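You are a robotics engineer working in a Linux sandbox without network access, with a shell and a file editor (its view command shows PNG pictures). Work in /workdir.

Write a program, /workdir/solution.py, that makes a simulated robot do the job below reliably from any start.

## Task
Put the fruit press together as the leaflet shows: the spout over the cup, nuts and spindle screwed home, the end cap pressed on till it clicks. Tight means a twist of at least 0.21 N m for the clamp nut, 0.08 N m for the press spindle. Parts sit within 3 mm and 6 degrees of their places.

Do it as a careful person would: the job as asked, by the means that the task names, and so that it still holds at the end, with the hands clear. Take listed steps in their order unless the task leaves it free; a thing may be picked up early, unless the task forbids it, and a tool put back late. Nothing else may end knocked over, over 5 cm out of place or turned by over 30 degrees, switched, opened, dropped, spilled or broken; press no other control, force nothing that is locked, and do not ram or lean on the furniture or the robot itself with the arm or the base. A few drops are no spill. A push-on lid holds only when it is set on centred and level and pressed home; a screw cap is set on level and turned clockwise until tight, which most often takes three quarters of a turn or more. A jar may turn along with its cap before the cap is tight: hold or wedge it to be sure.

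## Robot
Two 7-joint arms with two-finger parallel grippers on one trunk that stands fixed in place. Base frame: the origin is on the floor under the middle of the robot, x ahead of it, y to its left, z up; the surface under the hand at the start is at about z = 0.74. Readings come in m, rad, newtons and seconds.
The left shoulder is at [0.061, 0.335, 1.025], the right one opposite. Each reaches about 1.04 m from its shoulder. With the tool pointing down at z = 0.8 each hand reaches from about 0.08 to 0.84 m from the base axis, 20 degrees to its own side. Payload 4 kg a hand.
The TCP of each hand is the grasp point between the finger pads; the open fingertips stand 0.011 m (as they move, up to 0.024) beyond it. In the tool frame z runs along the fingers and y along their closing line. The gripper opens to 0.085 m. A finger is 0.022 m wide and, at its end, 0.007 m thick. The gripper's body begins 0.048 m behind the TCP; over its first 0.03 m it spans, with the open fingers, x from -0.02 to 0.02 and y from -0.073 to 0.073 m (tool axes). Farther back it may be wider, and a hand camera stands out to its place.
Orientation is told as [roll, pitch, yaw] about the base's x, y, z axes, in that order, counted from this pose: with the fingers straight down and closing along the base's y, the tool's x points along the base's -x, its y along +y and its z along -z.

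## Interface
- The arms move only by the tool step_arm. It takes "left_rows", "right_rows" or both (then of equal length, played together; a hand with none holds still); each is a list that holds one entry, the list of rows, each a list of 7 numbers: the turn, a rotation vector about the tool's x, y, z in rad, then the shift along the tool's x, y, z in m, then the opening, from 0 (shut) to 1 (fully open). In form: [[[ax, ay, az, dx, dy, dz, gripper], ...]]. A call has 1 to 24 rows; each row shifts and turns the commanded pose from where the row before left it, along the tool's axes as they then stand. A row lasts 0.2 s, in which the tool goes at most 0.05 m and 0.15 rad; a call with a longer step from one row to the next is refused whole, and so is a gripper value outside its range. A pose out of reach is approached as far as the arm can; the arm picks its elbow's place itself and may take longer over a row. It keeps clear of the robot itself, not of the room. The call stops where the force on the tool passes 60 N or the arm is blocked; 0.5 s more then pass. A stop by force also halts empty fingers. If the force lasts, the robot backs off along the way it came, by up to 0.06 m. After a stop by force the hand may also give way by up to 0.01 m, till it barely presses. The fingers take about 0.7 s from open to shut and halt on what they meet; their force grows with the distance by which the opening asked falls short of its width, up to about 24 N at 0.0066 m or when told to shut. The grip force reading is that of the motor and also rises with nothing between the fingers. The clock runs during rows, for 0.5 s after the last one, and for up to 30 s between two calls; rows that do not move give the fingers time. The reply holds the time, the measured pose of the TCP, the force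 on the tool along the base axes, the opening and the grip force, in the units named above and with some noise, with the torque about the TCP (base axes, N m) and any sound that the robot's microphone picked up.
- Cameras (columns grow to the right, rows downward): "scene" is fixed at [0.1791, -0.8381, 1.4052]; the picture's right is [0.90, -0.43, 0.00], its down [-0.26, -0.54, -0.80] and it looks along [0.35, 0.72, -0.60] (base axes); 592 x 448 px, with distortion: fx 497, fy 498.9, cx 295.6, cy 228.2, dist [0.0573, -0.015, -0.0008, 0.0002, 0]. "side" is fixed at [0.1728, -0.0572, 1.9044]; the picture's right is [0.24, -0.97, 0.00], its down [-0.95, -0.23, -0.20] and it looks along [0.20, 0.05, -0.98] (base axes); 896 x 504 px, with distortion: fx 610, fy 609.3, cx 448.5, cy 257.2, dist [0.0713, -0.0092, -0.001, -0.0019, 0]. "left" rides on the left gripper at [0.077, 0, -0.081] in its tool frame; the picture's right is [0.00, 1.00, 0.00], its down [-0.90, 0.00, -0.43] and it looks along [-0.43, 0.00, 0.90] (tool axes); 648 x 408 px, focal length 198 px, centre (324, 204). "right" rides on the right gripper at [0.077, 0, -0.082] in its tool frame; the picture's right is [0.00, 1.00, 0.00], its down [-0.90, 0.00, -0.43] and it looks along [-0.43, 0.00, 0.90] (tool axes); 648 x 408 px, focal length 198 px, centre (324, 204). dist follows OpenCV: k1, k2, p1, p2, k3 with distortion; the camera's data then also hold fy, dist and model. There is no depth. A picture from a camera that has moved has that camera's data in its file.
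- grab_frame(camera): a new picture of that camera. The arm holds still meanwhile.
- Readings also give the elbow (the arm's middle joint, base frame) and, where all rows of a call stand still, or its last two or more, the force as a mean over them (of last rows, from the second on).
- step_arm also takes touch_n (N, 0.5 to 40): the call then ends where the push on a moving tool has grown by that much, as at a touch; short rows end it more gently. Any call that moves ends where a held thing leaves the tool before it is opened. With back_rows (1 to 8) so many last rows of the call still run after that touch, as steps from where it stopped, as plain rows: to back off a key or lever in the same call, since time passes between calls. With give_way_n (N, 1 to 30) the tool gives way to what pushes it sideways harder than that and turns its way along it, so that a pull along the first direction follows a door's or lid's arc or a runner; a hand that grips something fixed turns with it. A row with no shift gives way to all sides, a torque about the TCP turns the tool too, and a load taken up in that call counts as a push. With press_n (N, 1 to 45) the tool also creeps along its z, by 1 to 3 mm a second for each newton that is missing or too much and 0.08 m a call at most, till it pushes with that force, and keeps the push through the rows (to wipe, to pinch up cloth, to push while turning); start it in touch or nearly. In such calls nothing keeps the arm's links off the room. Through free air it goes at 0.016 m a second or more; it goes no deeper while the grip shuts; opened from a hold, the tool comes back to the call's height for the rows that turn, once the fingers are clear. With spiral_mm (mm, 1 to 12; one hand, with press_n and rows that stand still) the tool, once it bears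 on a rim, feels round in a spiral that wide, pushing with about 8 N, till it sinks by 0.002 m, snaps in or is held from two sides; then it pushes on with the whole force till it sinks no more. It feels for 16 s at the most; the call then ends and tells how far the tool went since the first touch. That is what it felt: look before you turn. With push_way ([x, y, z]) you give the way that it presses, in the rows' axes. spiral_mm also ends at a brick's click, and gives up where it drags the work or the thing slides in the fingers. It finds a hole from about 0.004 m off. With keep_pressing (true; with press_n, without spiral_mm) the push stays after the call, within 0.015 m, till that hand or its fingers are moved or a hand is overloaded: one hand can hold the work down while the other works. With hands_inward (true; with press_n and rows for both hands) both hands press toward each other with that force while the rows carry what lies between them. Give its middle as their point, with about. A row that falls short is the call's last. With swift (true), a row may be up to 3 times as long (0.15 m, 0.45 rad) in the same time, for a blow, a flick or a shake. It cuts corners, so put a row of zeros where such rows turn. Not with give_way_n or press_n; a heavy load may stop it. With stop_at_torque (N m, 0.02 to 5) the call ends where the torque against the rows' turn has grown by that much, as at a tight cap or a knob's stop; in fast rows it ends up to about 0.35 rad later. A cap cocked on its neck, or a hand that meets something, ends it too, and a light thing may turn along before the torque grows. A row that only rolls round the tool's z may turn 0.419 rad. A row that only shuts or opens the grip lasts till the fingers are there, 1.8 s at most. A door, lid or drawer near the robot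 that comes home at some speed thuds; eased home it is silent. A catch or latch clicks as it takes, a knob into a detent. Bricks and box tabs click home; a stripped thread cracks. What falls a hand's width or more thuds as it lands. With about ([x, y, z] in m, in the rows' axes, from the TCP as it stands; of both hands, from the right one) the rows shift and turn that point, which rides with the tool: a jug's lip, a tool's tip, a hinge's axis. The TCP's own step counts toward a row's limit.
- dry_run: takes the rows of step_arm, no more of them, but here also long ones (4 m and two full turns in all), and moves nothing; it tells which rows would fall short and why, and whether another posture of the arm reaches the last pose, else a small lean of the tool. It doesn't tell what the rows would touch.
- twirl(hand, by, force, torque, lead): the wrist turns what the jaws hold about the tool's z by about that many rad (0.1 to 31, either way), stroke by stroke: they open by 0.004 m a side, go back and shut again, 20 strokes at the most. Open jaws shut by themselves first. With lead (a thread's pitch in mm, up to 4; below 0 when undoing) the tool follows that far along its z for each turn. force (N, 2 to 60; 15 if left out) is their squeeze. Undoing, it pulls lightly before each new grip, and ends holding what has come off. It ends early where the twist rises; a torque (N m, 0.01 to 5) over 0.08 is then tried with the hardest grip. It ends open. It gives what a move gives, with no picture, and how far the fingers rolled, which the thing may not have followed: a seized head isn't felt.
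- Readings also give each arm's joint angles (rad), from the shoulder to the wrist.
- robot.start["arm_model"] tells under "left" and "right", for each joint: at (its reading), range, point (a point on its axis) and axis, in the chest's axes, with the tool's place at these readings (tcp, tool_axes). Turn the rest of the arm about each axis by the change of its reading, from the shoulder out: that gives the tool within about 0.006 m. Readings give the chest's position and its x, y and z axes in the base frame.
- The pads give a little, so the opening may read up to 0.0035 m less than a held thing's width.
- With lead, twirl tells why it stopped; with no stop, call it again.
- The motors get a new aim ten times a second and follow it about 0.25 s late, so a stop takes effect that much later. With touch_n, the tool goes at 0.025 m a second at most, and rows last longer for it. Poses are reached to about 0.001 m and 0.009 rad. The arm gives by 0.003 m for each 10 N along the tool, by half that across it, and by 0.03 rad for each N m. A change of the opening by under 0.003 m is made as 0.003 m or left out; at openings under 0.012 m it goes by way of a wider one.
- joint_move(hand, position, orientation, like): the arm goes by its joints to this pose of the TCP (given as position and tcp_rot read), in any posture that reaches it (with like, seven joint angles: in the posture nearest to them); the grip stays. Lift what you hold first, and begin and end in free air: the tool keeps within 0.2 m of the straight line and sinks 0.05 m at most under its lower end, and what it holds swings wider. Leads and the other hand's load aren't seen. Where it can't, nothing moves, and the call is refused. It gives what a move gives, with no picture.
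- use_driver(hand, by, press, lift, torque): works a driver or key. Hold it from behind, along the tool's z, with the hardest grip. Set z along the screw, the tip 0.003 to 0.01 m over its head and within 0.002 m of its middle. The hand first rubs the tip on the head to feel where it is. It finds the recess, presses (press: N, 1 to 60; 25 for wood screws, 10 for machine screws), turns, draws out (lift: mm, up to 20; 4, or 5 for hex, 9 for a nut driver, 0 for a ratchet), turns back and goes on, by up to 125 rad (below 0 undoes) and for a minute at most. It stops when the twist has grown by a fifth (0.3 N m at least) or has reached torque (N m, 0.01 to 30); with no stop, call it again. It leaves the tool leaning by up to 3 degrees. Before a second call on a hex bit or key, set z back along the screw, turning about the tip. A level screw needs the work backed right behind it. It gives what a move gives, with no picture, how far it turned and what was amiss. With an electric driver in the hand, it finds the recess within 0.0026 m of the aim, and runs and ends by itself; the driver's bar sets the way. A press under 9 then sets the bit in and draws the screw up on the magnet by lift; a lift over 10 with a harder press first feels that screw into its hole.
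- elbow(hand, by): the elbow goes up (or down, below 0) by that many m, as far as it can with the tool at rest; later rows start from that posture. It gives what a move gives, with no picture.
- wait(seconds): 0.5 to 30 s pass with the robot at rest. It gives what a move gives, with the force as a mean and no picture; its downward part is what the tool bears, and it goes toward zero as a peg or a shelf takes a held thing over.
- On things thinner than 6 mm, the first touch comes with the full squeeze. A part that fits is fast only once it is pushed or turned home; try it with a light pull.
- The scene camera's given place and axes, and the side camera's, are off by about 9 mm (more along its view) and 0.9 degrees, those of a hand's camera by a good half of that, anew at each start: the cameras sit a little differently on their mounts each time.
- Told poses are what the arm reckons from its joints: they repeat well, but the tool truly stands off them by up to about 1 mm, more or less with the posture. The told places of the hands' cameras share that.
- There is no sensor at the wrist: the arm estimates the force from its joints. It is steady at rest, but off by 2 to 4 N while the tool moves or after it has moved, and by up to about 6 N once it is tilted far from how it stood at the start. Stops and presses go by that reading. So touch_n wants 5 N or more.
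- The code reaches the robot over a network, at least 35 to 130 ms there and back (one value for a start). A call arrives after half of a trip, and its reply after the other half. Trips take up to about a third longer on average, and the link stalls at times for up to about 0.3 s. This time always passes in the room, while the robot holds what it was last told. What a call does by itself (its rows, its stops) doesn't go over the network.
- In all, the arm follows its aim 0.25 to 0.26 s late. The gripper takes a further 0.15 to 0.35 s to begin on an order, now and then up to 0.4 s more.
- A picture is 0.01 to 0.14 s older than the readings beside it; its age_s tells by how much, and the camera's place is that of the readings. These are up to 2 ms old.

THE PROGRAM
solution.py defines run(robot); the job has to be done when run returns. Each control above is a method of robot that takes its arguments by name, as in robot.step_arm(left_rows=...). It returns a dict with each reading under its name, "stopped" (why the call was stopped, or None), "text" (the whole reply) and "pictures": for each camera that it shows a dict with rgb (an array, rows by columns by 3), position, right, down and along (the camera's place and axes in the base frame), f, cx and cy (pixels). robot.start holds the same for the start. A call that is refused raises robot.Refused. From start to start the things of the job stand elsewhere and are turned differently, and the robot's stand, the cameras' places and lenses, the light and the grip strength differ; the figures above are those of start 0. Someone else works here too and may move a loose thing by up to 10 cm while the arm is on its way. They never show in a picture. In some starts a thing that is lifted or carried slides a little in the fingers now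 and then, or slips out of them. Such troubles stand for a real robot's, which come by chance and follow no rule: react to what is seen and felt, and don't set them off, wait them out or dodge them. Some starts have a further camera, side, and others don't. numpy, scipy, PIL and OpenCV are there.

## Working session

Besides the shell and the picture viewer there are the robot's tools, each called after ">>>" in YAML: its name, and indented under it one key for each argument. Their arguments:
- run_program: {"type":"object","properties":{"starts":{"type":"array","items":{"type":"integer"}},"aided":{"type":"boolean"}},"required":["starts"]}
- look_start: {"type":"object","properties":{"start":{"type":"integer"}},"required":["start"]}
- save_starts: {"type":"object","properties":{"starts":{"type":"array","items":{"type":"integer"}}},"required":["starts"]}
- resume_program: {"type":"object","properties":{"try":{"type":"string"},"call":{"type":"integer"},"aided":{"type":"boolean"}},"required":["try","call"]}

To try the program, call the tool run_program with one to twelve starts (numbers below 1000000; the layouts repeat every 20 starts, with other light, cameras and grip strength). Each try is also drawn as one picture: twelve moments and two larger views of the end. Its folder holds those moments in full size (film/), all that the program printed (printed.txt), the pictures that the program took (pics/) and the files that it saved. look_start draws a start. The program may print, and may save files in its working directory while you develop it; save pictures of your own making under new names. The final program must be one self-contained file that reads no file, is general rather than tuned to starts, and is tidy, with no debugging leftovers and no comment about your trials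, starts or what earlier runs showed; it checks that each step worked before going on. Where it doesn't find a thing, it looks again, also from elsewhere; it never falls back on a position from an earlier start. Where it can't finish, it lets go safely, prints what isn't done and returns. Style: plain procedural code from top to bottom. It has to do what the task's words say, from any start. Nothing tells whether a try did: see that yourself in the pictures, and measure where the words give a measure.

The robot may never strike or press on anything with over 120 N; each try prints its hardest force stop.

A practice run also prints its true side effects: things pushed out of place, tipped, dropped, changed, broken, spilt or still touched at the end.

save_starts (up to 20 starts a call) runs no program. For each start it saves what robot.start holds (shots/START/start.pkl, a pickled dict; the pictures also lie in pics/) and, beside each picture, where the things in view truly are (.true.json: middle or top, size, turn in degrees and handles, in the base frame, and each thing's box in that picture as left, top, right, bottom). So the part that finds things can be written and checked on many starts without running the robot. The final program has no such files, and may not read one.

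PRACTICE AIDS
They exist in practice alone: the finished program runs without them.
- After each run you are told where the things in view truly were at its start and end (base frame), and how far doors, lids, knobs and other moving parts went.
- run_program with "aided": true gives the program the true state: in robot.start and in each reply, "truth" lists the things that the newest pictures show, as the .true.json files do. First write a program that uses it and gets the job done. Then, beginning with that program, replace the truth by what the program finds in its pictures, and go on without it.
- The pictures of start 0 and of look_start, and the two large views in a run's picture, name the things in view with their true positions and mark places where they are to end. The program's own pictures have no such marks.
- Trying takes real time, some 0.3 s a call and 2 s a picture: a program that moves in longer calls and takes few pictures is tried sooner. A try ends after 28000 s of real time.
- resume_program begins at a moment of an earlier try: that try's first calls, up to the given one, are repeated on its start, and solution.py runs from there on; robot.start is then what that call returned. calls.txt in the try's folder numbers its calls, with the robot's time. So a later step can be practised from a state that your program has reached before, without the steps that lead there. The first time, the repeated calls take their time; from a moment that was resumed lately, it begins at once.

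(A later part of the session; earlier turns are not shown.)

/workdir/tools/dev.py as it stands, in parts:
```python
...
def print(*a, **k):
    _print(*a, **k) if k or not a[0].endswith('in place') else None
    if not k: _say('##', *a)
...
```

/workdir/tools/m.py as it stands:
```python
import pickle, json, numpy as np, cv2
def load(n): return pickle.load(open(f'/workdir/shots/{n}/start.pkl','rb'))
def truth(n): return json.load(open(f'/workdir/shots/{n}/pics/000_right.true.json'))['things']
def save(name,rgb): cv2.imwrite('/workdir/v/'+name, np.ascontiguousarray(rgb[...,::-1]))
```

```bash
cd /workdir && cat src/70_look.py src/80_handle.py src/90_main.py
```

```text
# ---------------------------------------------------------------- looking

SURVEY = [(0.39, 0.50, 0.98, 0.6, 0), (0.40, 0.30, 0.98, 0.3, 0), (0.40, 0.10, 0.98, 0, 0), (0.44, 0.08, 1.04, 0, -0.5),
          (0.56, 0.06, 1.04, 0, 0), (0.60, 0.26, 1.04, 0.2, 0), (0.60, 0.48, 1.04, 0.4, 0), (0.56, 0.36, 1.04, PI, 0),
          (0.48, 0.16, 1.04, PI, 0), (0.46, 0.08, 1.04, PI, -0.5), (0.44, 0.12, 1.04, PI / 2, -0.3)]
TWO_SIDES = [(-0.01, 0.05), (-0.01, -0.05)]
ALL_SIDES = [(-0.01, 0.07), (-0.06, 0), (-0.01, -0.07), (0.03, 0)]


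def home_of(hand):
    return pose([0.36, SIDE[hand] * 0.62, 1.08], SIDE[hand] * PI / 2)


def park(hand):
    """Take the hand up and out to its own side, and give the arm a plain posture there."""
    home = home_of(hand)
    if norm(S.aim[hand].p - home.p) < 0.01:
        return
    if S.base:
        travel(hand, home)
    else:
        go(hand, at_height(S.aim[hand], max(home.p[2], S.aim[hand].p[2])))
    try:
        command("joint_move", hand=hand, position=home.p.tolist(), orientation=[0, 0, home.yaw],
                like=[-0.76, 0.26, 0, 1.45, 0, 1.43, 2.33])
        S.aim[hand] = measured(hand)
    except S.robot.Refused:
        pass
    go(hand, home)


def use(hand):
    park("left" if hand == "right" else "right")


def look(hand):
    view = snap(hand)
    view.blockers = [carried(view, S.held)] if S.held else []
    return view


def look_round(hand, point, yaw, offsets, height=0.07):
    """Pictures of this point from so many places round it, given in the tool's x and y."""
    views = []
    for x, y in offsets:
        at = pose(point + UP * height, yaw)
        travel(hand, viewpoint(hand, unwound(hand, shifted(at, at.R @ [x, y, 0]))[0]))
        views.append(look(hand))
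    return views


def survey(hand):
    use(hand)
    S.jaw[hand], side, views = 0.085, SIDE[hand], []
    park(hand)
    for x, y, z, yaw, lean in SURVEY:
        at = pose([x, 0.06 + side * y, z], side * yaw, [0, lean, 0])
        travel(hand, viewpoint(hand, at)) if S.base else go(hand, at)
        views.append(look(hand))
    park(hand)
    return views


def study_table():
    """Survey the table with both hands, calibrate their cameras, and find the boards, the leaflet and the parts."""
    views = {hand: survey(hand) for hand in SIDE}
    cloud = np.vstack([calibrate(hand, views[hand]) for hand in SIDE])
    views = views["left"] + views["right"]
    stack = survey_stack(views, *TABLE_PATCH)
    map_table(stack)
    map_leaflet(cloud)
    S.boards = find("board", 2, views, stack, [])
    things = find_all(views, stack, ["base", "stand"] + [step.kind for step in STEPS], [])
    if not things or things[0].kind != "base":
        raise Trouble("the press base is not to be seen")
    S.base, S.loose = things[0], things[1:]


def search_near(hand, kind, place):
    """Look for a thing round the place where it was last."""
    use(hand)
    place = np.array([*place[:2], S.table])
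    yaw = unwound(hand, pose(place, S.aim[hand].yaw))[0].yaw
    views = look_round(hand, place, yaw, [(-0.02, 0.1), (-0.09, 0.04), (-0.09, -0.04), (-0.02, -0.1), (0.05, 0)], 0.17)
    stack = survey_stack(views, place[:2] - 0.16, place[:2] + 0.16)
    return find(kind, 1, views, stack, S.loose + [S.base] * (kind != "base"))


def search(kind):
    """Look for a part that is not where it was: near there, then over the whole table."""
    if S.lost and S.lost.kind == kind:
        place = middle_of(S.lost)
        S.loose += search_near(min(SIDE, key=lambda hand: norm(place - SHOULDER[hand])), kind, place)
        S.lost = None
    if not any(part.kind == kind for part in S.loose):
        views = survey("left") + survey("right")
        wanted = ["stand"] + [step.kind for step in STEPS[len(S.mounted):]]
        S.loose = find_all(views, survey_stack(views, *TABLE_PATCH), wanted, [S.base])


def in_view(part, view):
    """Whether this picture still shows the part where it is thought to be."""
    return fit(part, [view], [0.1, 0.1, 0, 0, 0, 0], 1.5 * MM).score > 0.5 * LOOKS[part.kind][0]


def track(part, views, fitting=refit):
    """Bring a loose part's place up to date from new pictures."""
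    on_press = part.p[2] > S.table + 0.03
    for view in views:
        view.blockers = press_parts(S.base) if on_press else []
    found = fitting(part, views)
    if not in_view(found, views[-1]):
        S.loose.remove(part)
        S.lost = part
        raise Trouble(f"the {part.kind} is not where it was")
    part.p, part.R = found.p, found.R


def press_edges(view, base):
    """The edges of the base and the yoke, as far as the parts on the press leave them in sight."""
    parts = press_parts(base)
    edges = [edges_in(view, part, [other for other in parts if other is not part])
             for part in parts if part.kind in ("base", "yoke")]
    return [np.vstack(half) for half in zip(*edges)]


def track_press(views):
    base = fit(S.base, views, [1, 1, 0.3, 0, 0, 0.2], edges_of=press_edges)
    if base.score < 0.2:
        S.base_moved = True
        raise Trouble("the press is not where it was")
    S.base = base


def track_held(view):
    """Find how the held part sits in the fingers; it may have slid or tipped since it was taken."""
    local = Record(**vars(view))
    local.p, local.R, local.blockers = np.zeros(3), np.eye(3), []
    seat_camera(local, S.seat[view.hand])
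    held, down = S.held, -view.R[2]
    firm = fit(held, [local], [0.3, 0.1, 0.02, 0, 0, 0.1 * (held.kind in KEYED)])
    slid = max((fit(part_at(held.kind, held.p + down * drop, held.R), [local],
                    [0.3, 0.1, 1, 0.1, 0.5, 0.1 * (held.kind in KEYED)]) for drop in (0, 0.005, 0.01)), key=score_of)
    S.held = slid if slid.score > 1.15 * firm.score else firm
    return S.held.score > 0.5 * LOOKS[held.kind][0]


# ---------------------------------------------------------------- taking and placing

def lift(hand):
    at = S.aim[hand]
    go(hand, shifted(at, 0.012 * UP), step=0.006, within=0.004)
    go(hand, at_height(at, max(at.p[2] + 0.015, safe_height(hand, at, obstacles()))), step=0.025, within=0.004)


def take(move, part, views):
    """Go down round the part, looking at it on the way, and shut the fingers on it."""
    hand, grip = move.hand, move.grip
    part.p, part.R = move.part.p, move.part.R
    S.jaw[hand] = move.opening
    hover = at_height(move.at, safe_height(hand, move.at, obstacles(), 0.016))
    travel(hand, hover)
    views = views + [look(hand)]
    track(part, views)
    at = tool_for(hand, part, grip.held)
    go(hand, at_height(at, hover.p[2]))
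    short = feel_down(hand, at, 0.005)
    go(hand, S.aim[hand] if short > 0.002 else at)
    track(part, views[-1:] + [look(hand)])
    error = relative(measured(hand), part).p - grip.held.p
    if short > 0.002:
        tips = measured(hand).p + corners_of(hand_boxes(move.opening)[:2])[:, 1::2].mean(1) @ at.R.T
        S.bumps.append(tips + 0.002 * UP)
        raise Trouble(f"something is in the way of the fingers beside the {part.kind}")
    if abs(error[0]) > 0.004 or abs(error[1]) > 0.005:
        raise Trouble(f"the {part.kind} is not between the fingers")
    set_jaw(hand, grip.width - 0.006 if part.kind == "cup" else 0)
    if abs(jaw_width(hand) + 0.001 - grip.width) > 0.0045:
        set_jaw(hand, move.opening)
        raise Trouble(f"the fingers did not shut on the {part.kind} as they should")
    S.loose.remove(part)
    S.held, S.grip, S.origin = part_at(part.kind, grip.held.p + error * [1, 0, 0.5], grip.held.R), grip, part


def check_hold(hand):
    """Look at the held part; returns the picture."""
    view = snap(hand)
    if not track_held(view) or jaw_width(hand) < S.grip.width - 0.0048:
        S.lost, S.held = carried(view, S.held), None
        raise Trouble(f"the {S.lost.kind} has slipped out of the fingers")
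    view.blockers = [carried(view, S.held)]
    return view


def let_go(hand):
    """Open the fingers and rise clear. Returns where the part was let go."""
    part, S.held = carried(measured(hand), S.held), None
    set_jaw(hand, max(S.grip.width + 0.011, 0.019))
    S.loose.append(part)
    lift(hand)
    return part


def set_down(hand, goal):
    """Put the held part down on the table."""
    place = carried(goal.at, S.grip.held)
    travel(hand, shifted(tool_for(hand, place, S.held), 0.02 * UP))
    check_hold(hand)
    at = tool_for(hand, place, S.held)
    go(hand, shifted(at, 0.012 * UP))
    if feel_down(hand, shifted(at, -0.005 * UP), 0.002) > 0.012:
        S.bumps.append(skin_of(carried(measured(hand), S.held)))
        raise Trouble(f"there is no room to set the {S.held.kind} down")
    part = let_go(hand)
    flat = laid_flat(part)[0]
    part.p, part.R = flat.p, flat.R


def line_up(hand, goal):
    """Bring the held part over its seat, by pictures of the part and of the press. Returns the tool's pose at the seat."""
    place = relative(S.base, carried(goal.at, S.grip.held))
    travel(hand, shifted(tool_for(hand, carried(S.base, place), S.held), goal.above * UP))
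    for _ in range(3):
        track_press([check_hold(hand)])
        at = tool_for(hand, carried(S.base, place), S.held)
        hover, now = shifted(at, goal.above * UP), measured(hand)
        go(hand, hover, step=0.01, within=0.0008)
        if norm(now.p - hover.p) < 0.003 and norm(now.R - hover.R).max() < 0.03:
            break
    return at


def push(hand, force, rows, **options):
    """Press straight down with this force while these rows run."""
    return play(hand, rows, press_n=force, push_way=(-S.aim[hand].R[2]).tolist(), **options)


def lower(hand, at, step):
    """Lower the held part onto its seat, feeling for the way in if it lands on a rim. Returns the height left."""
    beyond = 0.004
    left = feel_down(hand, shifted(at, -beyond * UP), 0.0025) - beyond
    if left > (step.entry + step.rest) / 2 + 0.002:
        push(hand, 8, [S.aim[hand]] * 3, spiral_mm=4)
        left = feel_down(hand, at_height(S.aim[hand], at.p[2] - beyond), 0.0025) - beyond
    return left


def screw_home(hand, at, step):
    """Turn the nut or spindle clockwise till it takes its torque. Returns whether it did."""
    for _ in range(6):
        reply = command("twirl", hand=hand, by=16, force=15, torque=step.torque, lead=step.pitch)
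        S.aim[hand], S.jaw[hand] = measured(hand), jaw_width(hand)
        if "rose to the torque asked for" in (reply["stopped"] or ""):
            return True
        if S.aim[hand].p[2] < at.p[2] - 0.002:
            break
    return False


def turn_onto_hexagon(hand, at):
    """Turn the wheel under a light push till it drops over the spindle's hexagon."""
    for _ in range(14):
        now = S.aim[hand]
        if now.p[2] < at.p[2] + 0.008:
            feel_down(hand, at_height(now, at.p[2] - 0.004), 0.002)
            return True
        turned_on = pose(now.p, now.yaw - 0.1, now.lean)
        push(hand, 6, [turned_on] * 3)
    return False


def press_cap(hand):
    """Push the cap on till it clicks."""
    for force in (30, 38, 45):
        if push(hand, force, [S.aim[hand]] * 4).get("heard"):
            return True
    return False


def check_seat(hand, part, step, seat):
    """Look whether the part sits in its place. If it does it counts as mounted, if not as loose."""
    S.loose.remove(part)
    S.mounted.append(relative(S.base, part))
    try:
        views = look_round(hand, part.p + UP * part.shape.height, S.aim[hand].yaw, TWO_SIDES, 0.06)
        track_press(views)
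    finally:
        S.mounted.pop()
        S.loose.append(part)
    for view in views:
        view.blockers = press_parts(S.base)
    place = carried(S.base, seat)
    axes = spin(yaw_of(part.R))
    found = max((fit(part_at(part.kind, place.p + UP * rise, axes), views, [0.3, 0.3, 0.3, 0.1, 0.1, 0.1 * (part.kind in KEYED)])
                 for rise in np.arange(0, step.entry + 0.004, 0.006)), key=score_of)
    if found.score < 0.5 * LOOKS[part.kind][0]:
        S.loose.remove(part)
        S.lost = part
        raise Trouble(f"the {part.kind} is not on the press")
    part.p, part.R = found.p, found.R
    miss = found.p - place.p
    turned_by = wrap(yaw_of(found.R) - yaw_of(place.R), PI) * (part.kind in KEYED)
    return norm(miss[:2]) < 0.0024 and abs(miss[2]) < 0.0026 and tilt_of(found) < 0.08 and abs(turned_by) < 0.08


# ---------------------------------------------------------------- the job

def leaflet_step(kind, places, entry, rest=0, pitch=0, torque=0):
    """places: where the part's foot ends, in the base's frame; entry: how far above that it meets the press;
    rest: how far above it comes to rest before it is screwed, turned or pressed home. All in millimetres."""
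    return Record(kind=kind, places=np.array(places) * MM, entry=entry * MM, rest=rest * MM, pitch=pitch, torque=torque)


def on_rods(height):
    return [(82, 0, height), (-82, 0, height)]


STEPS = [
    leaflet_step("cup", [(0, -93, 15)], 3),
    leaflet_step("tray", [(0, 0, 48)], 7),
    leaflet_step("basket", [(0, 0, 60)], 16),
    leaflet_step("strainer", [(0, 0, 60)], 55),
    leaflet_step("plunger", [(0, 0, 64)], 51),
    *[leaflet_step("sleeve", on_rods(95), 100)] * 2,
    leaflet_step("yoke", [(0, 0, 155)], 40),
    *[leaflet_step("washer", on_rods(171), 24)] * 2,
    *[leaflet_step("nut", on_rods(179), 16, rest=7.5, pitch=1.25, torque=0.33)] * 2,
    leaflet_step("spindle", [(0, 0, 136)], 35, rest=16, pitch=4, torque=0.15),
    leaflet_step("wheel", [(0, 0, 187)], 22, rest=12),
    leaflet_step("cap", [(0, 0, 199)], 10, rest=2),
]


def open_seats(step):
    """The places of this step that are still empty, as goals for a move."""
    goals = []
    for place in step.places:
        if step.kind in ("strainer", "plunger"):
            place = np.append(next(part.p[:2] for part in S.mounted if part.kind == "basket"), place[2])
        if not any(part.kind == step.kind and norm(part.p - place) < 0.02 for part in S.mounted):
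            seat = part_at(step.kind, place, np.eye(3))
            goals.append(Record(seat=seat, part=carried(S.base, seat), above=step.entry + 0.015, cost=0))
    return goals


def engaged(part, step):
    """The empty seat that this part is already on its way into, if any."""
    return [goal for goal in open_seats(step) if tilt_of(part) < 0.12 and norm((part.p - goal.part.p)[:2]) < 0.0024
            and part.p[2] < goal.part.p[2] + (step.entry + step.rest) / 2]


def choose_move(part, step):
    move = plan_move(part, engaged(part, step) or open_seats(step))
    if move.cost == np.inf:
        S.bumps, S.failed = [], []
        S.loose.remove(part)
        S.lost = part
        raise Trouble(f"no way to take the {part.kind} was found")
    return move


def attempt(step):
    """Take one part of this step a stage further. Returns True once it is mounted."""
    if not any(part.kind == step.kind for part in S.loose):
        search(step.kind)
    parts = [part for part in S.loose if part.kind == step.kind]
    if not parts:
        raise Trouble(f"no {step.kind} is to be seen")
    part = max(parts, key=lambda part: part.p[2] - tilt_of(part) / 10)
    move = S.move = choose_move(part, step)
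    S.hand = move.hand
    use(move.hand)
    plain = tilt_of(part) < 0.05
    views = look_round(move.hand, middle_of(part) + UP * part.shape.height / 2, move.at.yaw, TWO_SIDES if plain else ALL_SIDES)
    track(part, views, settle)
    move = S.move = choose_move(part, step)
    hand, goal = move.hand, move.goal
    if hand != S.hand:
        S.hand, views = hand, []
        use(hand)
    under_way = engaged(part, step)
    take(move, part, views)
    if under_way:
        at = at_height(S.aim[hand], S.aim[hand].p[2] - part.p[2] + under_way[0].part.p[2])
    else:
        lift(hand)
        check_hold(hand)
        if not goal.seat:
            set_down(hand, goal)
            return False
        at = line_up(hand, goal)
    if lower(hand, at, step) > (step.entry + step.rest) / 2 + 0.002:
        raise Trouble(f"the {step.kind} does not go in")
    if step.torque:
        fast = norm(at.lean) < 0.1 and screw_home(hand, at, step)
    elif step.kind == "wheel":
        fast = turn_onto_hexagon(hand, at)
    else:
        fast = step.kind != "cap" or press_cap(hand)
    part = let_go(hand)
    if not (check_seat(hand, part, step, goal.seat) and fast):
        return False
    S.loose.remove(part)
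    S.mounted.append(relative(S.base, part) if part.kind == "basket" else goal.seat)
    return True


def recover():
    """Bring the working hand up and clear, and put down what it still holds."""
    hand = S.hand
    S.aim[hand] = measured(hand)
    if S.move:
        S.failed += [(hand, S.move.at), (hand, S.move.goal.at)]
    lift(hand)
    if S.held:
        check_hold(hand)
        points = obstacles()
        goal = best_place(hand, S.grip, stopovers(S.origin, hand, [hand], points), points)
        set_down(hand, goal if goal.cost < np.inf else Record(at=tool_for(hand, S.origin, S.grip.held)))
    if S.base_moved:
        S.base_moved = False
        S.base = (search_near(hand, "base", S.base.p) + [S.base])[0]


def mount(step):
    troubled = False
    for _ in range(12):
        try:
            if troubled:
                recover()
            troubled, S.move = False, None
            if attempt(step):
                return True
        except Trouble as trouble:
            print(f"{step.kind}: {trouble}")
            troubled = True
    return False


def build():
    for step in STEPS[len(S.mounted):]:
        if not mount(step):
            break
        print(f"{step.kind}: in place")
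    for hand in (S.hand, *SIDE):
        park(hand)
    if len(S.mounted) < len(STEPS):
        print("Not done:", ", ".join(step.kind for step in STEPS[len(S.mounted):]))


def run(robot):
    S.robot, S.reading, S.table = robot, robot.start, 0.74
    S.aim = {hand: measured(hand) for hand in SIDE}
    S.jaw = {hand: 0.085 for hand in SIDE}
    S.seat = {hand: np.zeros(6) for hand in SIDE}
    S.boards, S.loose, S.mounted, S.bumps, S.failed = [], [], [], [], []
    S.base = S.held = S.lost = S.move = None
    S.base_moved, S.hand = False, "right"
    study_table()
    build()
```

```bash
cd /workdir && cat tools/b.sh tools/dev.py tools/ed.py tools/lib.py /tmp/p.py /tmp/s.py /tmp/q.py; ls runs
```

```text
#!/bin/bash
# b.sh [state file]: dev build
cd /workdir; cat src/*.py tools/dev.py > solution.py
[ -n "$1" ] && echo "_RESUME = '/workdir/runs/$1'" >> solution.py
python -m pyflakes solution.py 2>/dev/null | head; python -c "import ast;ast.parse(open('solution.py').read())"


# ---- development hooks
import pickle as _pk, time as _tm, traceback as _tb
np.set_printoptions(suppress=True, precision=1, linewidth=200)
_views, _file, _truth, _t0 = [], open('log.txt', 'w'), [], _tm.time()
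_NAMES = {'press base':'base','juice cup':'cup','juice tray':'tray','press basket':'basket','strainer disc':'strainer','plunger':'plunger','yoke bar':'yoke','hand wheel':'wheel','spacer sleeve':'sleeve','thick washer':'washer','press spindle':'spindle','end cap':'cap','clamp nut':'nut'}
def _say(*a): print(f"[{S.reading['t']:.0f}|{len(_views) - 1}]", *a, file=_file, flush=True)
_print = print
def print(*a, **k):
    _print(*a, **k) if k or not a[0].endswith('in place') else None
    if not k: _say('##', *a)
def _plain(x):
    if isinstance(x, Record): return {'__rec': {k: _plain(v) for k, v in vars(x).items() if k not in ('shape', 'robot', 'reading', 'move')}}
    if isinstance(x, dict): return {k: _plain(v) for k, v in x.items()}
    if isinstance(x, (list, tuple)): return type(x)(_plain(v) for v in x)
    return x.copy() if isinstance(x, np.ndarray) else x
def _rich(x):
    if isinstance(x, dict) and '__rec' in x:
        r = Record(**{k: _rich(v) for k, v in x['__rec'].items()})
        if hasattr(r, 'kind') and hasattr(r, 'R'): r.shape = SHAPES[r.kind]
        return r
    if isinstance(x, dict): return {k: _rich(v) for k, v in x.items()}
    if isinstance(x, (list, tuple)): return type(x)(_rich(v) for v in x)
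    return x
def _vs(part):
    c = [t for t in _truth if _NAMES.get(t['name']) == part.kind]
    s = f"{part.kind}@{part.p * 1e3} tilt {np.degrees(tilt_of(part)):.0f} s{part.score:.2f}"
    if not c: return s
    mid = lambda t: np.array(t['centre']) + spin(np.radians(t['yaw'])) @ [0, {'base': 0.03, 'tray': 0.014}.get(part.kind, 0), 0]
    t = min(c, key=lambda t: norm(mid(t) - middle_of(part)))
    return s + f" err{(middle_of(part) - mid(t)) * 1e3} T{t['tilt']}" + (f" dyaw{np.degrees(wrap(yaw_of(part.R) - np.radians(t['yaw']), PI)):.1f}" if part.kind in KEYED else '')
def _wrap(name, after=None, before=None):
    f = globals()[name]
    def g(*a, **k):
        if before: before(*a, **k)
        r = f(*a, **k)
        if after: after(r, *a, **k)
        return r
    globals()[name] = g
def _cmd(r, name, **a):
    if name == 'grab_frame':
        _truth[:] = r.get('truth', []); h = a['camera']; pic = dict(r['pictures'][h]); pic['rgb'] = cv2.imencode('.png', pic['rgb'])[1]
        _views.append(dict(hand=h, picture=pic, position=S.reading[h + '_position'], width=jaw_width(h), t=S.reading['t'], truth=list(_truth), tag=[f.name for f in _tb.extract_stack() if f.name in ('survey', 'take', 'check_seat', 'line_up', 'set_down', 'search_near', 'recover', 'attempt', 'screw_home')][-1:],
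                           state=_plain({k: getattr(S, k) for k in ('base', 'mounted', 'held', 'loose', 'boards', 'seat')})))
    elif name == 'twirl' or 'press_n' in a or r.get('heard') or (r['stopped'] and 'as much as was asked' not in r['stopped']):
        h = a.get('hand') or ('left' if 'left_rows' in a else 'right')
        extra = [l[:230] for l in r['text'].split('\n') if not l.startswith(('left_', 'right_', 'chest', 't:')) and 'joints allow' not in l]
        _say('  ', name, {k: v for k, v in a.items() if k in ('press_n', 'spiral_mm', 'by')}, np.array(r[h + '_position']) * 1e3, 'F', r[h + '_ft_force'], 'Tz', r[h + '_torque'][2], 'w', r[h + '_gripper_width'], extra)
_wrap('command', _cmd)
def _move(m, part, step):
    g = m.grip; _say('plan', _vs(part), m.hand, 'seat' if m.goal.seat else f'RELAY {m.goal.at.p * 1e3}', f"c{m.cost:.1f} lean{np.degrees(norm(m.at.lean)):.0f}/{np.degrees(norm(m.goal.at.lean)):.0f} yaw{np.degrees(m.at.yaw):.0f}/{np.degrees(m.goal.at.yaw):.0f} st{g.number},{np.degrees(g.pitch):.0f},{g.style[3]*1e3:.0f},{g.style[4]*1e3:.0f} o{(m.opening-g.width)*1e3:.0f}")
_wrap('choose_move', _move)
_wrap('track', lambda r, part, views, *a: _say('  track', _vs(part), f'last {fit(part, views[-1:], [0.1, 0.1, 0, 0, 0, 0], 1.5 * MM).score:.2f}'))
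_wrap('track_press', lambda r, views: _say('  press', _vs(S.base)))
_wrap('track_held', lambda r, view: _say('  held', r, _vs(carried(view, S.held)), 'off', (S.held.p - S.grip.held.p) * 1e3, f'w{view.width * 1e3:.1f}'))
_wrap('feel_down', lambda r, hand, goal, step: _say(f'  feel left {r * 1e3:.1f}', 'xy', (measured(hand).p - goal.p)[:2] * 1e3, 'F', S.reading[hand + '_ft_force'], 'stop' if S.reading['stopped'] else ''))
_wrap('check_seat', lambda r, hand, part, step, seat: _say('  seat', r, _vs(part), 'miss', (part.p - carried(S.base, seat).p) * 1e3))
_wrap('find', lambda r, kind, *a: _say('  find', kind, [_vs(p) for p in r]) if S.base else None)
def _state(step):
    _pk.dump(_plain(S), open(f"state_{S.reading['t']:.1f}.pkl", 'wb')); _say(f"== attempt {step.kind} t={S.reading['t']:.2f} real {_tm.time() - _t0:.0f}")
_wrap('attempt', None, _state)
_run = run
def run(robot):
    try:
        if _RESUME:
            vars(S).update(vars(_rich(_pk.load(open(_RESUME, 'rb'))))); S.robot, S.reading, S.move = robot, robot.start, None
            build()
        else:
            _run(robot)
    except Exception:
        _say(_tb.format_exc()); _print(_tb.format_exc()[-600:])
    _say('end'); _pk.dump(_views, open('views.pkl', 'wb'))
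_RESUME = None
def sub(p,a,b,n=1):
    p='/workdir/src/'+[f for f in __import__('os').listdir('/workdir/src') if f.startswith(str(p))][0]
    s=open(p).read(); assert s.count(a)>=1,(p,a); assert n==0 or s.count(a)==n,(p,a,s.count(a)); open(p,'w').write(s.replace(a,b))
def between(p,a,b,new):
    p='/workdir/src/'+[f for f in __import__('os').listdir('/workdir/src') if f.startswith(str(p))][0]
    s=open(p).read(); i=s.index(a); j=s.index(b,i) if b else len(s); open(p,'w').write(s[:i]+new+s[j:])
import sys, glob, pickle, time, json, os; sys.path.insert(0,'/workdir/tools')
exec(''.join(open(f).read() for f in sorted(glob.glob('/workdir/src/*.py'))))
from sheet import crop, grid, save
from m import truth
np.set_printoptions(suppress=True,linewidth=200,precision=3)
cv2.setNumThreads(1)
def survey_file(n): return f"/workdir/runs/{'006' if n<9 else '007'}_start{n}/views.pkl"
def load_views(f,seat=None):
    S.seat=seat or {h:np.zeros(6) for h in SIDE}; S.table=0.74; V=[]
    for d in pickle.load(open(f,'rb')):
        v=make_view(d['hand'],d['picture'],d['position'],d['width']); v.tag=d['tag']; v.n=len(V); V.append(v)
    return V
def survey(n):
    seat,S.cloud=pickle.load(open(f'/workdir/v/cal_{n}.pkl','rb')); return load_views(survey_file(n),seat)
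NAMES={'press base':'base','juice cup':'cup','juice tray':'tray','press basket':'basket','strainer disc':'strainer','plunger':'plunger','yoke bar':'yoke','hand wheel':'wheel','spacer sleeve':'sleeve','thick washer':'washer','press spindle':'spindle','end cap':'cap','clamp nut':'nut'}
def true_parts(n):
    out=[]
    for t in truth(n):
        k=NAMES[t['name']]; R=spin(np.radians(t['yaw'])); c=np.array(t['centre'])+R@[0,{'base':0.03,'tray':0.014}.get(k,0),0]
        p=part_at(k,c-UP*SHAPES[k].height/2,R); p.tilt=t['tilt']; p.mid=c; p.t=t
        if t['tilt']==0: p.p[2]=t['foot_top_z'][0]; p.mid=middle_of(p)
        out.append(p)
    return out
def overlay(v,parts,size=300,half=None,gamma=0.7,text='',dots=True):
    p=parts[0]; m=middle_of(p); uv=project(v,m); half=half or max(p.shape.radius,p.shape.height/2)*1.35*v.f/((m-v.c)@v.C[:,2])+3
    im=crop((v.tone**2*200).clip(0,255).astype(np.uint8),uv,half,size,gamma)
    for q,col in zip(parts,[(255,0,255),(0,255,255),(255,255,0)]*9):
        if dots:
            for x in (project(v,edges_in(v,q)[0])-uv)*size/2/half+size/2: cv2.circle(im,tuple((x*8).round().astype(int)),8,col,-1,cv2.LINE_AA,3)
    cv2.putText(im,text,(3,12),0,0.4,(0,0,255),1); return im
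def close_views(V,p,n=99):
    m=middle_of(p); W=[v for v in V if shown(v,m[None])[0]]
    return sorted(W,key=lambda v:norm(v.c-m))[:n]
def old_views():
    S.seat=pickle.load(open('/workdir/v/cal2.pkl','rb')); V=[]
    for f in ('003','004'):
        for d in pickle.load(open(f'/workdir/runs/{f}_start2/pics.pkl','rb')):
            V.append(make_view(d['hand'],d['pic'],d['pose'][0],0.085))
    return V
_d=open('/workdir/tools/dev.py').read(); exec(_d[_d.index('def _rich'):_d.index('def _vs')])
_NAMES=NAMES; exec(_d[_d.index('def _vs'):_d.index('def _wrap')])
class Run:
    def __init__(s,name): s.L=pickle.load(open(f'/workdir/runs/{name}/views.pkl','rb')); S.table=0.74; s.seat=s.L[-1]['state']['seat']
    def __getitem__(s,i):
        global _truth
        d=s.L[i]; vars(S).update(_rich(d['state'])); S.seat=s.seat; pic=dict(d['picture']); pic['rgb']=cv2.imdecode(pic['rgb'],1); _truth=d['truth']
        v=make_view(d['hand'],pic,d['position'],d['width']); v.n=i; v.tag=d['tag']; v.truth=d['truth']; return v
def sheet(run,ids,half=130,size=330,at=(324,230),cols=4):
    R=Run(run); ims=[]
    for i in ids:
        v=R[i]; im=crop(v.rgb,at,half,size); cv2.putText(im,f"{i} {''.join(v.tag)}",(4,14),0,0.45,(255,255,0),1); ims.append(im)
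    save('a.png',grid(ims,min(cols,len(ims))))
exec(open('/workdir/tools/lib.py').read())
def in_reach(*a): return True
def describe(m):
    if m.cost==np.inf: return 'NONE'
    g=m.grip; return f"{m.hand[0]}{'' if m.goal.seat else ' RELAY'+str(m.goal.at.p.round(2))} c{m.cost:.1f} lean{np.degrees(norm(m.at.lean)):.0f}/{np.degrees(norm(m.goal.at.lean)):.0f} st{g.number},{np.degrees(g.pitch):.0f},{g.style[3]*1e3:.0f},{g.style[4]*1e3:.0f} o{(m.opening-g.width)*1e3:.0f}"
for n in map(int,sys.argv[1:]):
    F,S.table_top,S.leaflet,S.behind_leaflet,odd=pickle.load(open(f'v/found{n}.pkl','rb')); S.table=0.74
    F=[part_at(*f[:3]) for f in F]; S.boards=F[-2:]; S.base=F[0]; S.loose=F[1:-2]; S.mounted=[]; S.bumps=[]; S.failed=[]; S.held=None
    if not any(p.kind=='spindle' for p in S.loose): print('   (no spindle)')
    map_leaflet(pickle.load(open(f'v/cal_{n}.pkl','rb'))[1]); s=f'{n}:'; t0=time.time()
    for step in STEPS:
        parts=[p for p in S.loose if p.kind==step.kind]
        if not parts: continue
        part=parts[0]
        for k in range(3):
            m=plan_move(part,open_seats(step))
            if m.cost>2.5: s+=f' {step.kind}/{np.degrees(tilt_of(part)):.0f} {describe(m)};'
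            if m.cost==np.inf: break
            q=laid_flat(carried(m.goal.at,m.grip.held))[0]; part.p,part.R=q.p,q.R
            if m.goal.seat: break
        S.loose.remove(part); S.mounted.append(m.goal.seat if m.cost<np.inf and m.goal.seat else open_seats(step)[0].seat)
    print(s,f'{time.time()-t0:.0f}s',flush=True)
exec(open('/workdir/tools/lib.py').read())
ALL=list(LOOKS)[1:]+['washer','nut','sleeve']
for n in map(int,sys.argv[1:]):
    t0=time.time(); V=survey(n); T=true_parts(n); low=np.array([0.12,-0.72]); st=survey_stack(V,low,[0.84,0.76])
    map_table(st); map_leaflet(S.cloud); S.boards=[]; S.boards=find('board',2,V,st,[]); F=find_all(V,st,ALL,[]); s=f'{n} {time.time()-t0:.0f}s B{[round(b.score,2) for b in S.boards]}:'; worst=0
    for p in T:
        c=[q for q in F if q.kind==p.kind]; q=min(c,key=lambda q:norm(middle_of(q)-p.mid)) if c else None
        if q is None: s+=f' {p.kind}/{p.tilt} NONE;'; continue
        d=norm(middle_of(q)-p.mid)*1e3; dt=np.degrees(tilt_of(q))-p.tilt; dy=np.degrees(wrap(yaw_of(q.R)-yaw_of(p.R),PI if p.kind=='yoke' else 2*PI)) if p.kind in('base','yoke','tray') else 0
        if d>2.5 or abs(dt)>3 or abs(dy)>2.5: s+=f' {p.kind}/{p.tilt} d{d:.1f} t{dt:.0f} y{dy:.0f} s{q.score:.2f};'
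    if not any(q.kind=='stand' for q in F): s+=' no stand'
    print(s,flush=True)
    im=np.ascontiguousarray((st.tones[4]**2*200).clip(0,255).astype(np.uint8))
    P=lambda poly,c:cv2.polylines(im,[np.round((poly-low)/CELL)[:,::-1].astype(np.int32)],True,c,2)
    P(S.table_top,(0,0,255)); P(S.behind_leaflet,(255,0,0)); [P(footprint(b),(255,255,0)) for b in S.boards]; [P(footprint(q),(255,0,255)) for q in F]
    cv2.putText(im,str(n),(5,40),0,1.5,(0,255,0),3); save(f'map{n}.png',im)
    pickle.dump(([(q.kind,q.p,q.R,q.score) for q in F+S.boards],S.table_top,S.leaflet,S.behind_leaflet,[st.odd[0].astype(np.float16),st.odd[4].astype(np.float16)]),open(f'v/found{n}.pkl','wb'))
exec(open('/workdir/tools/lib.py').read())
np.set_printoptions(precision=1)
def recal(hand,views,depth,pairs):
    def misses(seat, corners, pixels):
        for view in views: seat_camera(view, seat)
        near = np.tile((project(views[0], corners) - pixels).ravel() / 2, 100)
        return np.concatenate([ray_misses(*pair) for pair in pairs] + [near, seat * 20, np.tile((seat[2]-depth)*300,400)])
    seat=S.seat[hand].copy(); seat[2]=depth
    S.seat[hand]=least_squares(misses, seat, args=find_pads(views), loss="cauchy", f_scale=0.4, x_scale=MM).x
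    for v in views: seat_camera(v,S.seat[hand])
for n in map(int,sys.argv[1:]):
    V=survey(n); F=[part_at(*f[:3]) for f in pickle.load(open(f'v/found{n}.pkl','rb'))[0]]; S.boards=F[-2:]; s=f'{n}'
    for h in SIDE:
        W=[v for v in V if v.hand==h]; board=max(S.boards,key=lambda b:b.p[1]*SIDE[h]); pairs=matches(W)
        def dz(): return np.array([fit(fit(p,W,[1,1,1,0,0,.3]),W,[1,1,1,0,0,.3],1.5*MM).p[2]-0.74 for p in (F[0],board)])
        def pad():
            c,p=find_pads(W); return (project(W[0],c)-p).ravel()
        d=dz(); s+=f' | {h[0]} seat{S.seat[h][:3]*1e3} dz{d*1e3} pad{pad()}'; old=S.seat[h].copy()
        recal(h,W,S.seat[h][2]+d[0],pairs); s+=f' -> d{(S.seat[h]-old)[[0,1,2,4]]*1e3} dz{dz()*1e3} pad{pad()}\n'
    print(s,end='',flush=True)
002_start2
003_start2
004_start2
005_start2
006_start0
006_start1
006_start2
006_start3
006_start4
006_start5
006_start6
006_start7
006_start8
006_start9
007_start10
007_start11
007_start12
007_start13
007_start14
007_start15
007_start16
007_start17
007_start18
007_start19
007_start9
008_start1
009_start1
010_start1
011_start1
012_start1
013_start1
014_start1
014_start8
015_start1
```

```bash
cd /workdir && cat tools/fk.py; python - <<'E'
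import pickle,glob
f=sorted(glob.glob('shots/*/start.pkl'))[0]; s=pickle.load(open(f,'rb'))
import pprint; pprint.pprint(s['arm_model'],width=200,compact=True); print([k for k in s])
E
cat runs/015_start1/log.txt | cut -c1-260 | head -80; ls runs/015_start1
```

```text
import sys; sys.path.insert(0,'/workdir/tools')
from m import *
from scipy.spatial.transform import Rotation as Rot
from scipy.optimize import least_squares
def fk(M,q):
    R=np.eye(3);t=np.zeros(3);pts=[]
    for a,p,ax,v in zip(M['at'],M['point'],M['axis'],q):
        p=np.array(p); pts.append(R@p+t); Q=Rot.from_rotvec(np.array(ax)*(v-a)).as_matrix(); t=t+R@(p-Q@p); R=R@Q
    return R@M['tcp']+t+[0,0,1.0247], R@np.array(M['tool_axes']).T, np.array(pts)+[0,0,1.0247]
if __name__=='__main__':
    s=load(0)
    for h,sd in (('left',1),('right',-1)):
        M=s['arm_model'][h]
        for P in ([0.42,sd*0.55,1.06],[0.45,0,0.9],[0.25,0,0.78],[0.25,-sd*0.25,0.78]):
            R=Rot.from_euler('z',sd*1.0).as_matrix()@np.diag([-1,1,-1])
            def f(q):
                p,Q,_=fk(M,q); return np.r_[p-P,Rot.from_matrix(Q@R.T).as_rotvec(),q[2]*0.1]
            o=least_squares(f,[0,0.4,0,1.4,0,1.4,1.5]); print(h,P,np.round(o.x,2),round(o.cost,6),np.round(fk(M,o.x)[2][3],2))
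{'left': {'at': [0.24138, 0.34924, -0.392, 1.39347, 0.13212, 1.42646, 2.50978],
          'axis': [[0.0, 0.0, -1.0], [0.239, 0.971, 0.0], [0.3322, -0.0818, 0.9396], [0.5694, 0.8116, -0.1307], [0.7987, -0.5838, -0.1456], [0.5901, 0.8073, -0.0004], [-0.0016, 0.0007, -1.0]],
          'point': [[0.06, 0.33, -0.1284], [0.0613, 0.3352, 0.0], [0.1327, 0.3242, 0.1977], [0.199, 0.3018, 0.3962], [0.3618, 0.175, 0.3667], [0.4463, 0.113, 0.3513], [0.4459, 0.1129, 0.1838]],
          'range': [[-3.05433, 3.05433], [-2.19911, 2.19911], [-3.05433, 3.05433], [0.03491, 2.53073], [-3.05433, 3.05433], [-2.04204, 2.04204], [-3.05433, 3.05433]],
          'slides': [False, False, False, False, False, False, False],
          'tcp': [0.4457, 0.113, 0.0418],
          'tool_axes': [[-1.0, -0.0006, 0.0016], [-0.0006, 1.0, 0.0007], [-0.0016, 0.0007, -1.0]]},
 'right': {'at': [-0.8971, 0.61977, -1.58441, 1.58057, 0.61994, 1.57062, 2.45219],
           'axis': [[0.0, 0.0, 1.0], [0.7815, 0.6239, 0.0], [-0.3624, 0.454, -0.814], [-0.5184, 0.6277, 0.5808], [-0.771, -0.6368, 0.0], [-0.6368, 0.771, -0.0002], [-0.0002, 0.0001, 1.0]],
           'point': [[0.06, -0.33, -0.1284], [0.0558, -0.3334, 0.0], [0.1271, -0.4328, 0.1712], [0.2, -0.5243, 0.3462], [0.3574, -0.3876, 0.3499], [0.439, -0.32, 0.3499], [0.4389, -0.3199, 0.1824]],
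           'range': [[-3.05433, 3.05433], [-2.19911, 2.19911], [-3.05433, 3.05433], [0.03491, 2.53073], [-3.05433, 3.05433], [-2.04204, 2.04204], [-3.05433, 3.05433]],
           'slides': [False, False, False, False, False, False, False],
           'tcp': [0.4389, -0.3199, 0.0404],
           'tool_axes': [[-1.0, -0.001, -0.0002], [-0.001, 1.0, -0.0001], [0.0002, -0.0001, -1.0]]}}
['stopped', 'text', 't', 'left_position', 'left_tcp_rot', 'left_ft_force', 'left_torque', 'left_gripper_width', 'left_gripper_force', 'left_joint angles', 'left_elbow', 'right_position', 'right_tcp_rot', 'right_ft_force', 'right_torque', 'right_gripper_width', 'right_gripper_force', 'right_joint angles', 'right_elbow', 'chest position', 'chest axes', 'pictures', 'arm_model']
[97|21] == attempt cup t=96.90 real 148
[97|21] plan cup@[ 485.9 -440.8  750. ] tilt 0 s0.55 err[0.9 1.2 0. ] T0 right seat c0.0 lean0/0 yaw-195/-137 st0,0,0,0 o21
[136|23]   track cup@[ 485.3 -441.2  750. ] tilt 0 s0.55 err[0.3 0.8 0. ] T0 last 0.62
[136|23] plan cup@[ 485.3 -441.2  750. ] tilt 0 s0.55 err[0.3 0.8 0. ] T0 right seat c0.0 lean0/0 yaw-195/-137 st0,0,0,0 o21
[139|24]   track cup@[ 485.3 -441.3  750. ] tilt 0 s0.55 err[0.3 0.7 0. ] T0 last 0.54
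[142|24]   feel left 0.1 xy [-0.4 -0.5] F [0.5, 0.4, -0.6] 
[143|25]   track cup@[ 485.3 -441.7  750. ] tilt 0 s0.55 err[0.3 0.3 0. ] T0 last 0.47
[148|26]   held True cup@[ 485.3 -442.   765.1] tilt 0 s0.00 err[0.2 0.1 0.1] T0 off [0.1 0.2 0.1] w50.4
[153|27]   held True cup@[480.1 -88.4 772. ] tilt 0 s0.00 err[-0.   0.6  0. ] T0 off [ 0.7 -0.3  0.3] w50.4
[153|27]   press base@[483.9   3.8 739.7] tilt 0 s0.58 err[-0.2  0.8  0.2] T0 dyaw0.2
[158|27]   feel left 4.9 xy [ 0.5 -0.1] F [0.1, 0.9, 0.3] stop
[166|29]   press base@[483.8   3.8 739.6] tilt 0 s0.63 err[-0.2  0.8  0.1] T0 dyaw0.2
[166|29]   seat True cup@[481.4 -89.9 755. ] tilt 1 s0.00 err[0.2 0.3 0. ] T0 miss [ 0.4 -0.8  0.4]
[166|29] ## cup: in place
[166|29] == attempt tray t=166.20 real 220
[166|29] plan tray@[581.3 311.9 750. ] tilt 0 s0.46 err[-1.3 -0.1  0. ] T0 dyaw0.5 left seat c0.2 lean0/0 yaw253/178 st0,0,0,0 o21
[190|31]   track tray@[582.4 311.4 750. ] tilt 0 s0.46 err[-0.3 -0.7  0. ] T0 dyaw0.3 last 0.48
[190|31] plan tray@[582.4 311.4 750. ] tilt 0 s0.46 err[-0.3 -0.7  0. ] T0 dyaw0.3 left seat c0.0 lean0/0 yaw208/133 st0,0,0,0 o21
[197|32]   track tray@[582.4 311.4 750. ] tilt 0 s0.46 err[-0.2 -0.7  0. ] T0 dyaw-0.8 last 0.44
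[200|32]   feel left -0.0 xy [-0.3 -0.1] F [-1.6, -1.8, 1.9] 
[201|33]   track tray@[582.6 311.5 750. ] tilt 0 s0.46 err[-3.  -0.6  2. ] T13 dyaw-1.3 last 0.33
[206|34]   held True tray@[583.8 307.3 764.2] tilt 0 s0.00 err[ 1.4 -3.8  2.2] T2 dyaw0.3 off [0.6 4.7 0.1] w3.6
[213|35]   held True tray@[485.    7.3 809.3] tilt 3 s0.00 err[-0.8 -0.   0.3] T2 dyaw1.5 off [-1.   1.4  3.1] w3.6
[213|35]   press base@[483.6   3.8 737.8] tilt 0 s0.66 err[-0.4  0.8 -1.7] T0 dyaw0.0
[217|35] ## tray: the left arm fell short of its goal (out of reach)
[220|35] ## tray: the left arm fell short of its goal (out of reach)
[223|36]   held True tray@[481.7   3.5 954.3] tilt 2 s0.00 err[-0.5 -0.2 -0.7] T3 dyaw1.2 off [-1.1  1.5  3.1] w3.6
[228|37]   held True tray@[481.4 269.3 770.4] tilt 0 s0.00 err[-0.9  0.1 -0.6] T1 dyaw1.0 off [-1.1  1.6  3.1] w3.6
[234|37]   feel left 5.5 xy [ 0.9 -1.2] F [-0.2, -2.5, -0.2] stop
[238|37] == attempt tray t=237.80 real 324
[238|37] plan tray@[481.  268.7 750. ] tilt 0 s0.00 err[ -1.2  -0.5 -21. ] T1 dyaw1.0 left seat c0.1 lean0/0 yaw210/178 st0,0,0,0 o21
[245|39]   track tray@[481.9 268.8 750. ] tilt 0 s0.00 err[-1.3 -0.5  0. ] T0 dyaw1.7 last 0.52
[245|39] plan tray@[481.9 268.8 750. ] tilt 0 s0.00 err[-1.3 -0.5  0. ] T0 dyaw1.7 left seat c0.1 lean0/0 yaw211/178 st0,0,0,0 o21
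[250|40]   track tray@[481.9 268.9 750. ] tilt 0 s0.00 err[-1.3 -0.3  0. ] T0 dyaw1.6 last 0.49
[254|40]   feel left -0.0 xy [0.4 0.3] F [-0.8, -1.5, 1.6] 
[254|41]   track tray@[481.8 269.1 750. ] tilt 0 s0.00 err[-1.4 -0.1  0. ] T0 dyaw1.5 last 0.43
[259|42]   held True tray@[482.1 268.2 813.7] tilt 1 s0.00 err[-0.7 -2.  -2.3] T1 dyaw0.1 off [-0.6  0.2  3.2] w2.4
[263|43]   held True tray@[483.2   5.  807.5] tilt 0 s0.00 err[-1.6 -0.  -2.5] T1 dyaw0.4 off [-0.5 -0.2  3.2] w2.4
[263|43]   press base@[483.3   1.  737.2] tilt 0 s0.63 err[-0.7 -2.  -2.3] T0 dyaw0.9
[266|44]   held True tray@[483.1   0.8 807. ] tilt 0 s0.00 err[-1.2 -0.3 -2. ] T1 dyaw0.3 off [-0.6 -0.3  3.2] w2.4
[266|44]   press base@[483.5   1.4 737.2] tilt 0 s0.61 err[-0.5 -1.6 -2.3] T0 dyaw0.6
[274|44]   feel left 7.7 xy [0.2 0.2] F [-0.9, -0.7, -0.3] stop
[282|46]   press base@[483.3   3.3 737.4] tilt 0 s0.56 err[-0.7  0.3 -2.1] T0 dyaw-0.1
[282|46]   seat True tray@[483.1   2.6 785.9] tilt 1 s0.00 err[-1.1  0.6 -2.1] T0 dyaw1.0 miss [-0.2 -0.7  0.5]
[282|46] ## tray: in place
[282|46] == attempt basket t=282.50 real 395
[282|46] plan basket@[556.1 153.2 750. ] tilt 0 s0.55 err[-0.9  0.2  0.5] T0 left seat c0.0 lean0/0 yaw150/133 st0,0,0,0 o21
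[290|48]   track basket@[556.5 153.1 750. ] tilt 0 s0.55 err[-0.5  0.1  0.5] T0 last 0.56
[290|48] plan basket@[556.5 153.1 750. ] tilt 0 s0.55 err[-0.5  0.1  0.5] T0 left seat c0.0 lean0/0 yaw150/133 st0,0,0,0 o21
[295|49]   track basket@[556.3 153.  750. ] tilt 0 s0.55 err[-0.7 -0.   0.5] T0 last 0.56
[298|49]   feel left -0.3 xy [-0.2 -1.1] F [-0.5, -2.0, 2.9] 
[299|50]   track basket@[556.1 152.6 750. ] tilt 0 s0.55 err[-0.9 -0.4  0.5] T0 last 0.53
[304|51]   held True basket@[555.7 150.6 764.5] tilt 0 s0.00 err[-0.5 -0.5  0. ] T0 off [-0.3  1.6  0.4] w4.4
[307|52]   held True basket@[482.6   2.4 827.8] tilt 0 s0.00 err[-0.6 -0.6  0.3] T0 off [-0.2  1.7  0.6] w4.4
[307|52]   press base@[483.8   3.7 736.9] tilt 0 s0.61 err[-0.3  0.7 -2.6] T0 dyaw0.0
[316|52]   feel left 6.7 xy [ 0.1 -0.2] F [0.4, -1.4, 1.9] stop
[325|54]   press base@[483.4   3.4 737.1] tilt 0 s0.55 err[-0.6  0.5 -2.4] T0 dyaw0.1
[325|54]   seat True basket@[483.9   5.2 798.3] tilt 0 s0.00 err[-1.   0.  -1.2] T0 miss [0.5 1.8 1.2]
[325|54] ## basket: in place
[325|54] == attempt strainer t=325.10 real 459
[325|54] plan strainer@[325.9 136.4 750. ] tilt 0 s0.62 err[-0.1  0.4  0. ] T0 left seat c0.0 lean0/0 yaw150/133 st0,0,0,0 o21
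[337|56]   track strainer@[325.2 136.4 750. ] tilt 0 s0.62 err[-0.8  0.4  0. ] T0 last 0.48
[337|56] plan strainer@[325.2 136.4 750. ] tilt 0 s0.62 err[-0.8  0.4  0. ] T0 left seat c0.0 lean0/0 yaw150/133 st0,0,0,0 o21
[340|57]   track strainer@[325.3 136.6 750. ] tilt 0 s0.62 err[-0.7  0.6  0. ] T0 last 0.45
[344|57]   feel left 0.1 xy [ 0.1 -0.2] F [-0.3, -1.0, 1.3] 
[344|58]   track strainer@[324.9 137.4 747.9] tilt 1 s0.62 err[-1.3  1.3 -2.1] T0 last 0.45
[349|59]   held True strainer@[325.2 137.3 763.5] tilt 0 s0.00 err[-0.8  1.2 -1.5] T0 off [-0.9 -0.3  1.1] w13.6
[353|60]   held True strainer@[484.3   4.7 866.1] tilt 0 s0.00 err[-0.8  0.7 -1.9] T0 off [-1.1 -0.5  1.2] w13.6
[353|60]   press base@[483.7   4.3 737.9] tilt 0 s0.47 err[-0.3  1.3 -1.6] T0 dyaw-0.1
[364|60]   feel left 5.0 xy [0. 0.] F [0.5, -2.1, 1.1] stop
[372|62]   press base@[483.4   3.5 737.5] tilt 0 s0.57 err[-0.7  0.5 -2. ] T0 dyaw-0.0
[372|62]   seat False strainer@[485.2   4.  849.9] tilt 3 s0.00 err[ 0.5 -1.5 49.9] T0 miss [ 1.3 -1.3 52.4]
[372|62] == attempt strainer t=372.50 real 544
[372|62] plan strainer@[485.2   4.  849.9] tilt 3 s0.00 err[ 0.5 -1.5 49.9] T0 left seat c0.0 lean3/0 yaw144/133 st0,0,0,0 o21
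[388|66]   track strainer@[484.9   3.5 851.1] tilt 0 s0.00 err[-0.1 -1.5 51.1] T0 last 0.32
[388|66] plan strainer@[484.9   3.5 851.1] tilt 0 s0.00 err[-0.1 -1.5 51.1] T0 left seat c0.0 lean0/0 yaw148/133 st0,0,0,0 o21
[396|67]   track strainer@[485.2   3.7 851.2] tilt 0 s0.00 err[ 0.2 -1.3 51.2] T0 last 0.35
[400|67]   feel left -0.0 xy [0.1 0.6] F [0.2, -2.4, 1.7] 
[400|68]   track strainer@[486.3   3.  854.9] tilt 0 s0.00 err[ 1.3 -2.  54.9] T0 last 0.32
[404|68] ## strainer: the fingers did not shut on the strainer as they should
calls.txt
film
film.png
log.txt
pics
printed.txt
solution.py
state_166.2.pkl
state_237.8.pkl
state_282.5.pkl
state_325.1.pkl
state_372.5.pkl
state_406.8.pkl
state_440.0.pkl
state_475.5.pkl
state_515.1.pkl
state_555.4.pkl
state_601.8.pkl
state_648.0.pkl
state_736.5.pkl
state_823.6.pkl
state_905.4.pkl
state_96.9.pkl
views.pkl
```

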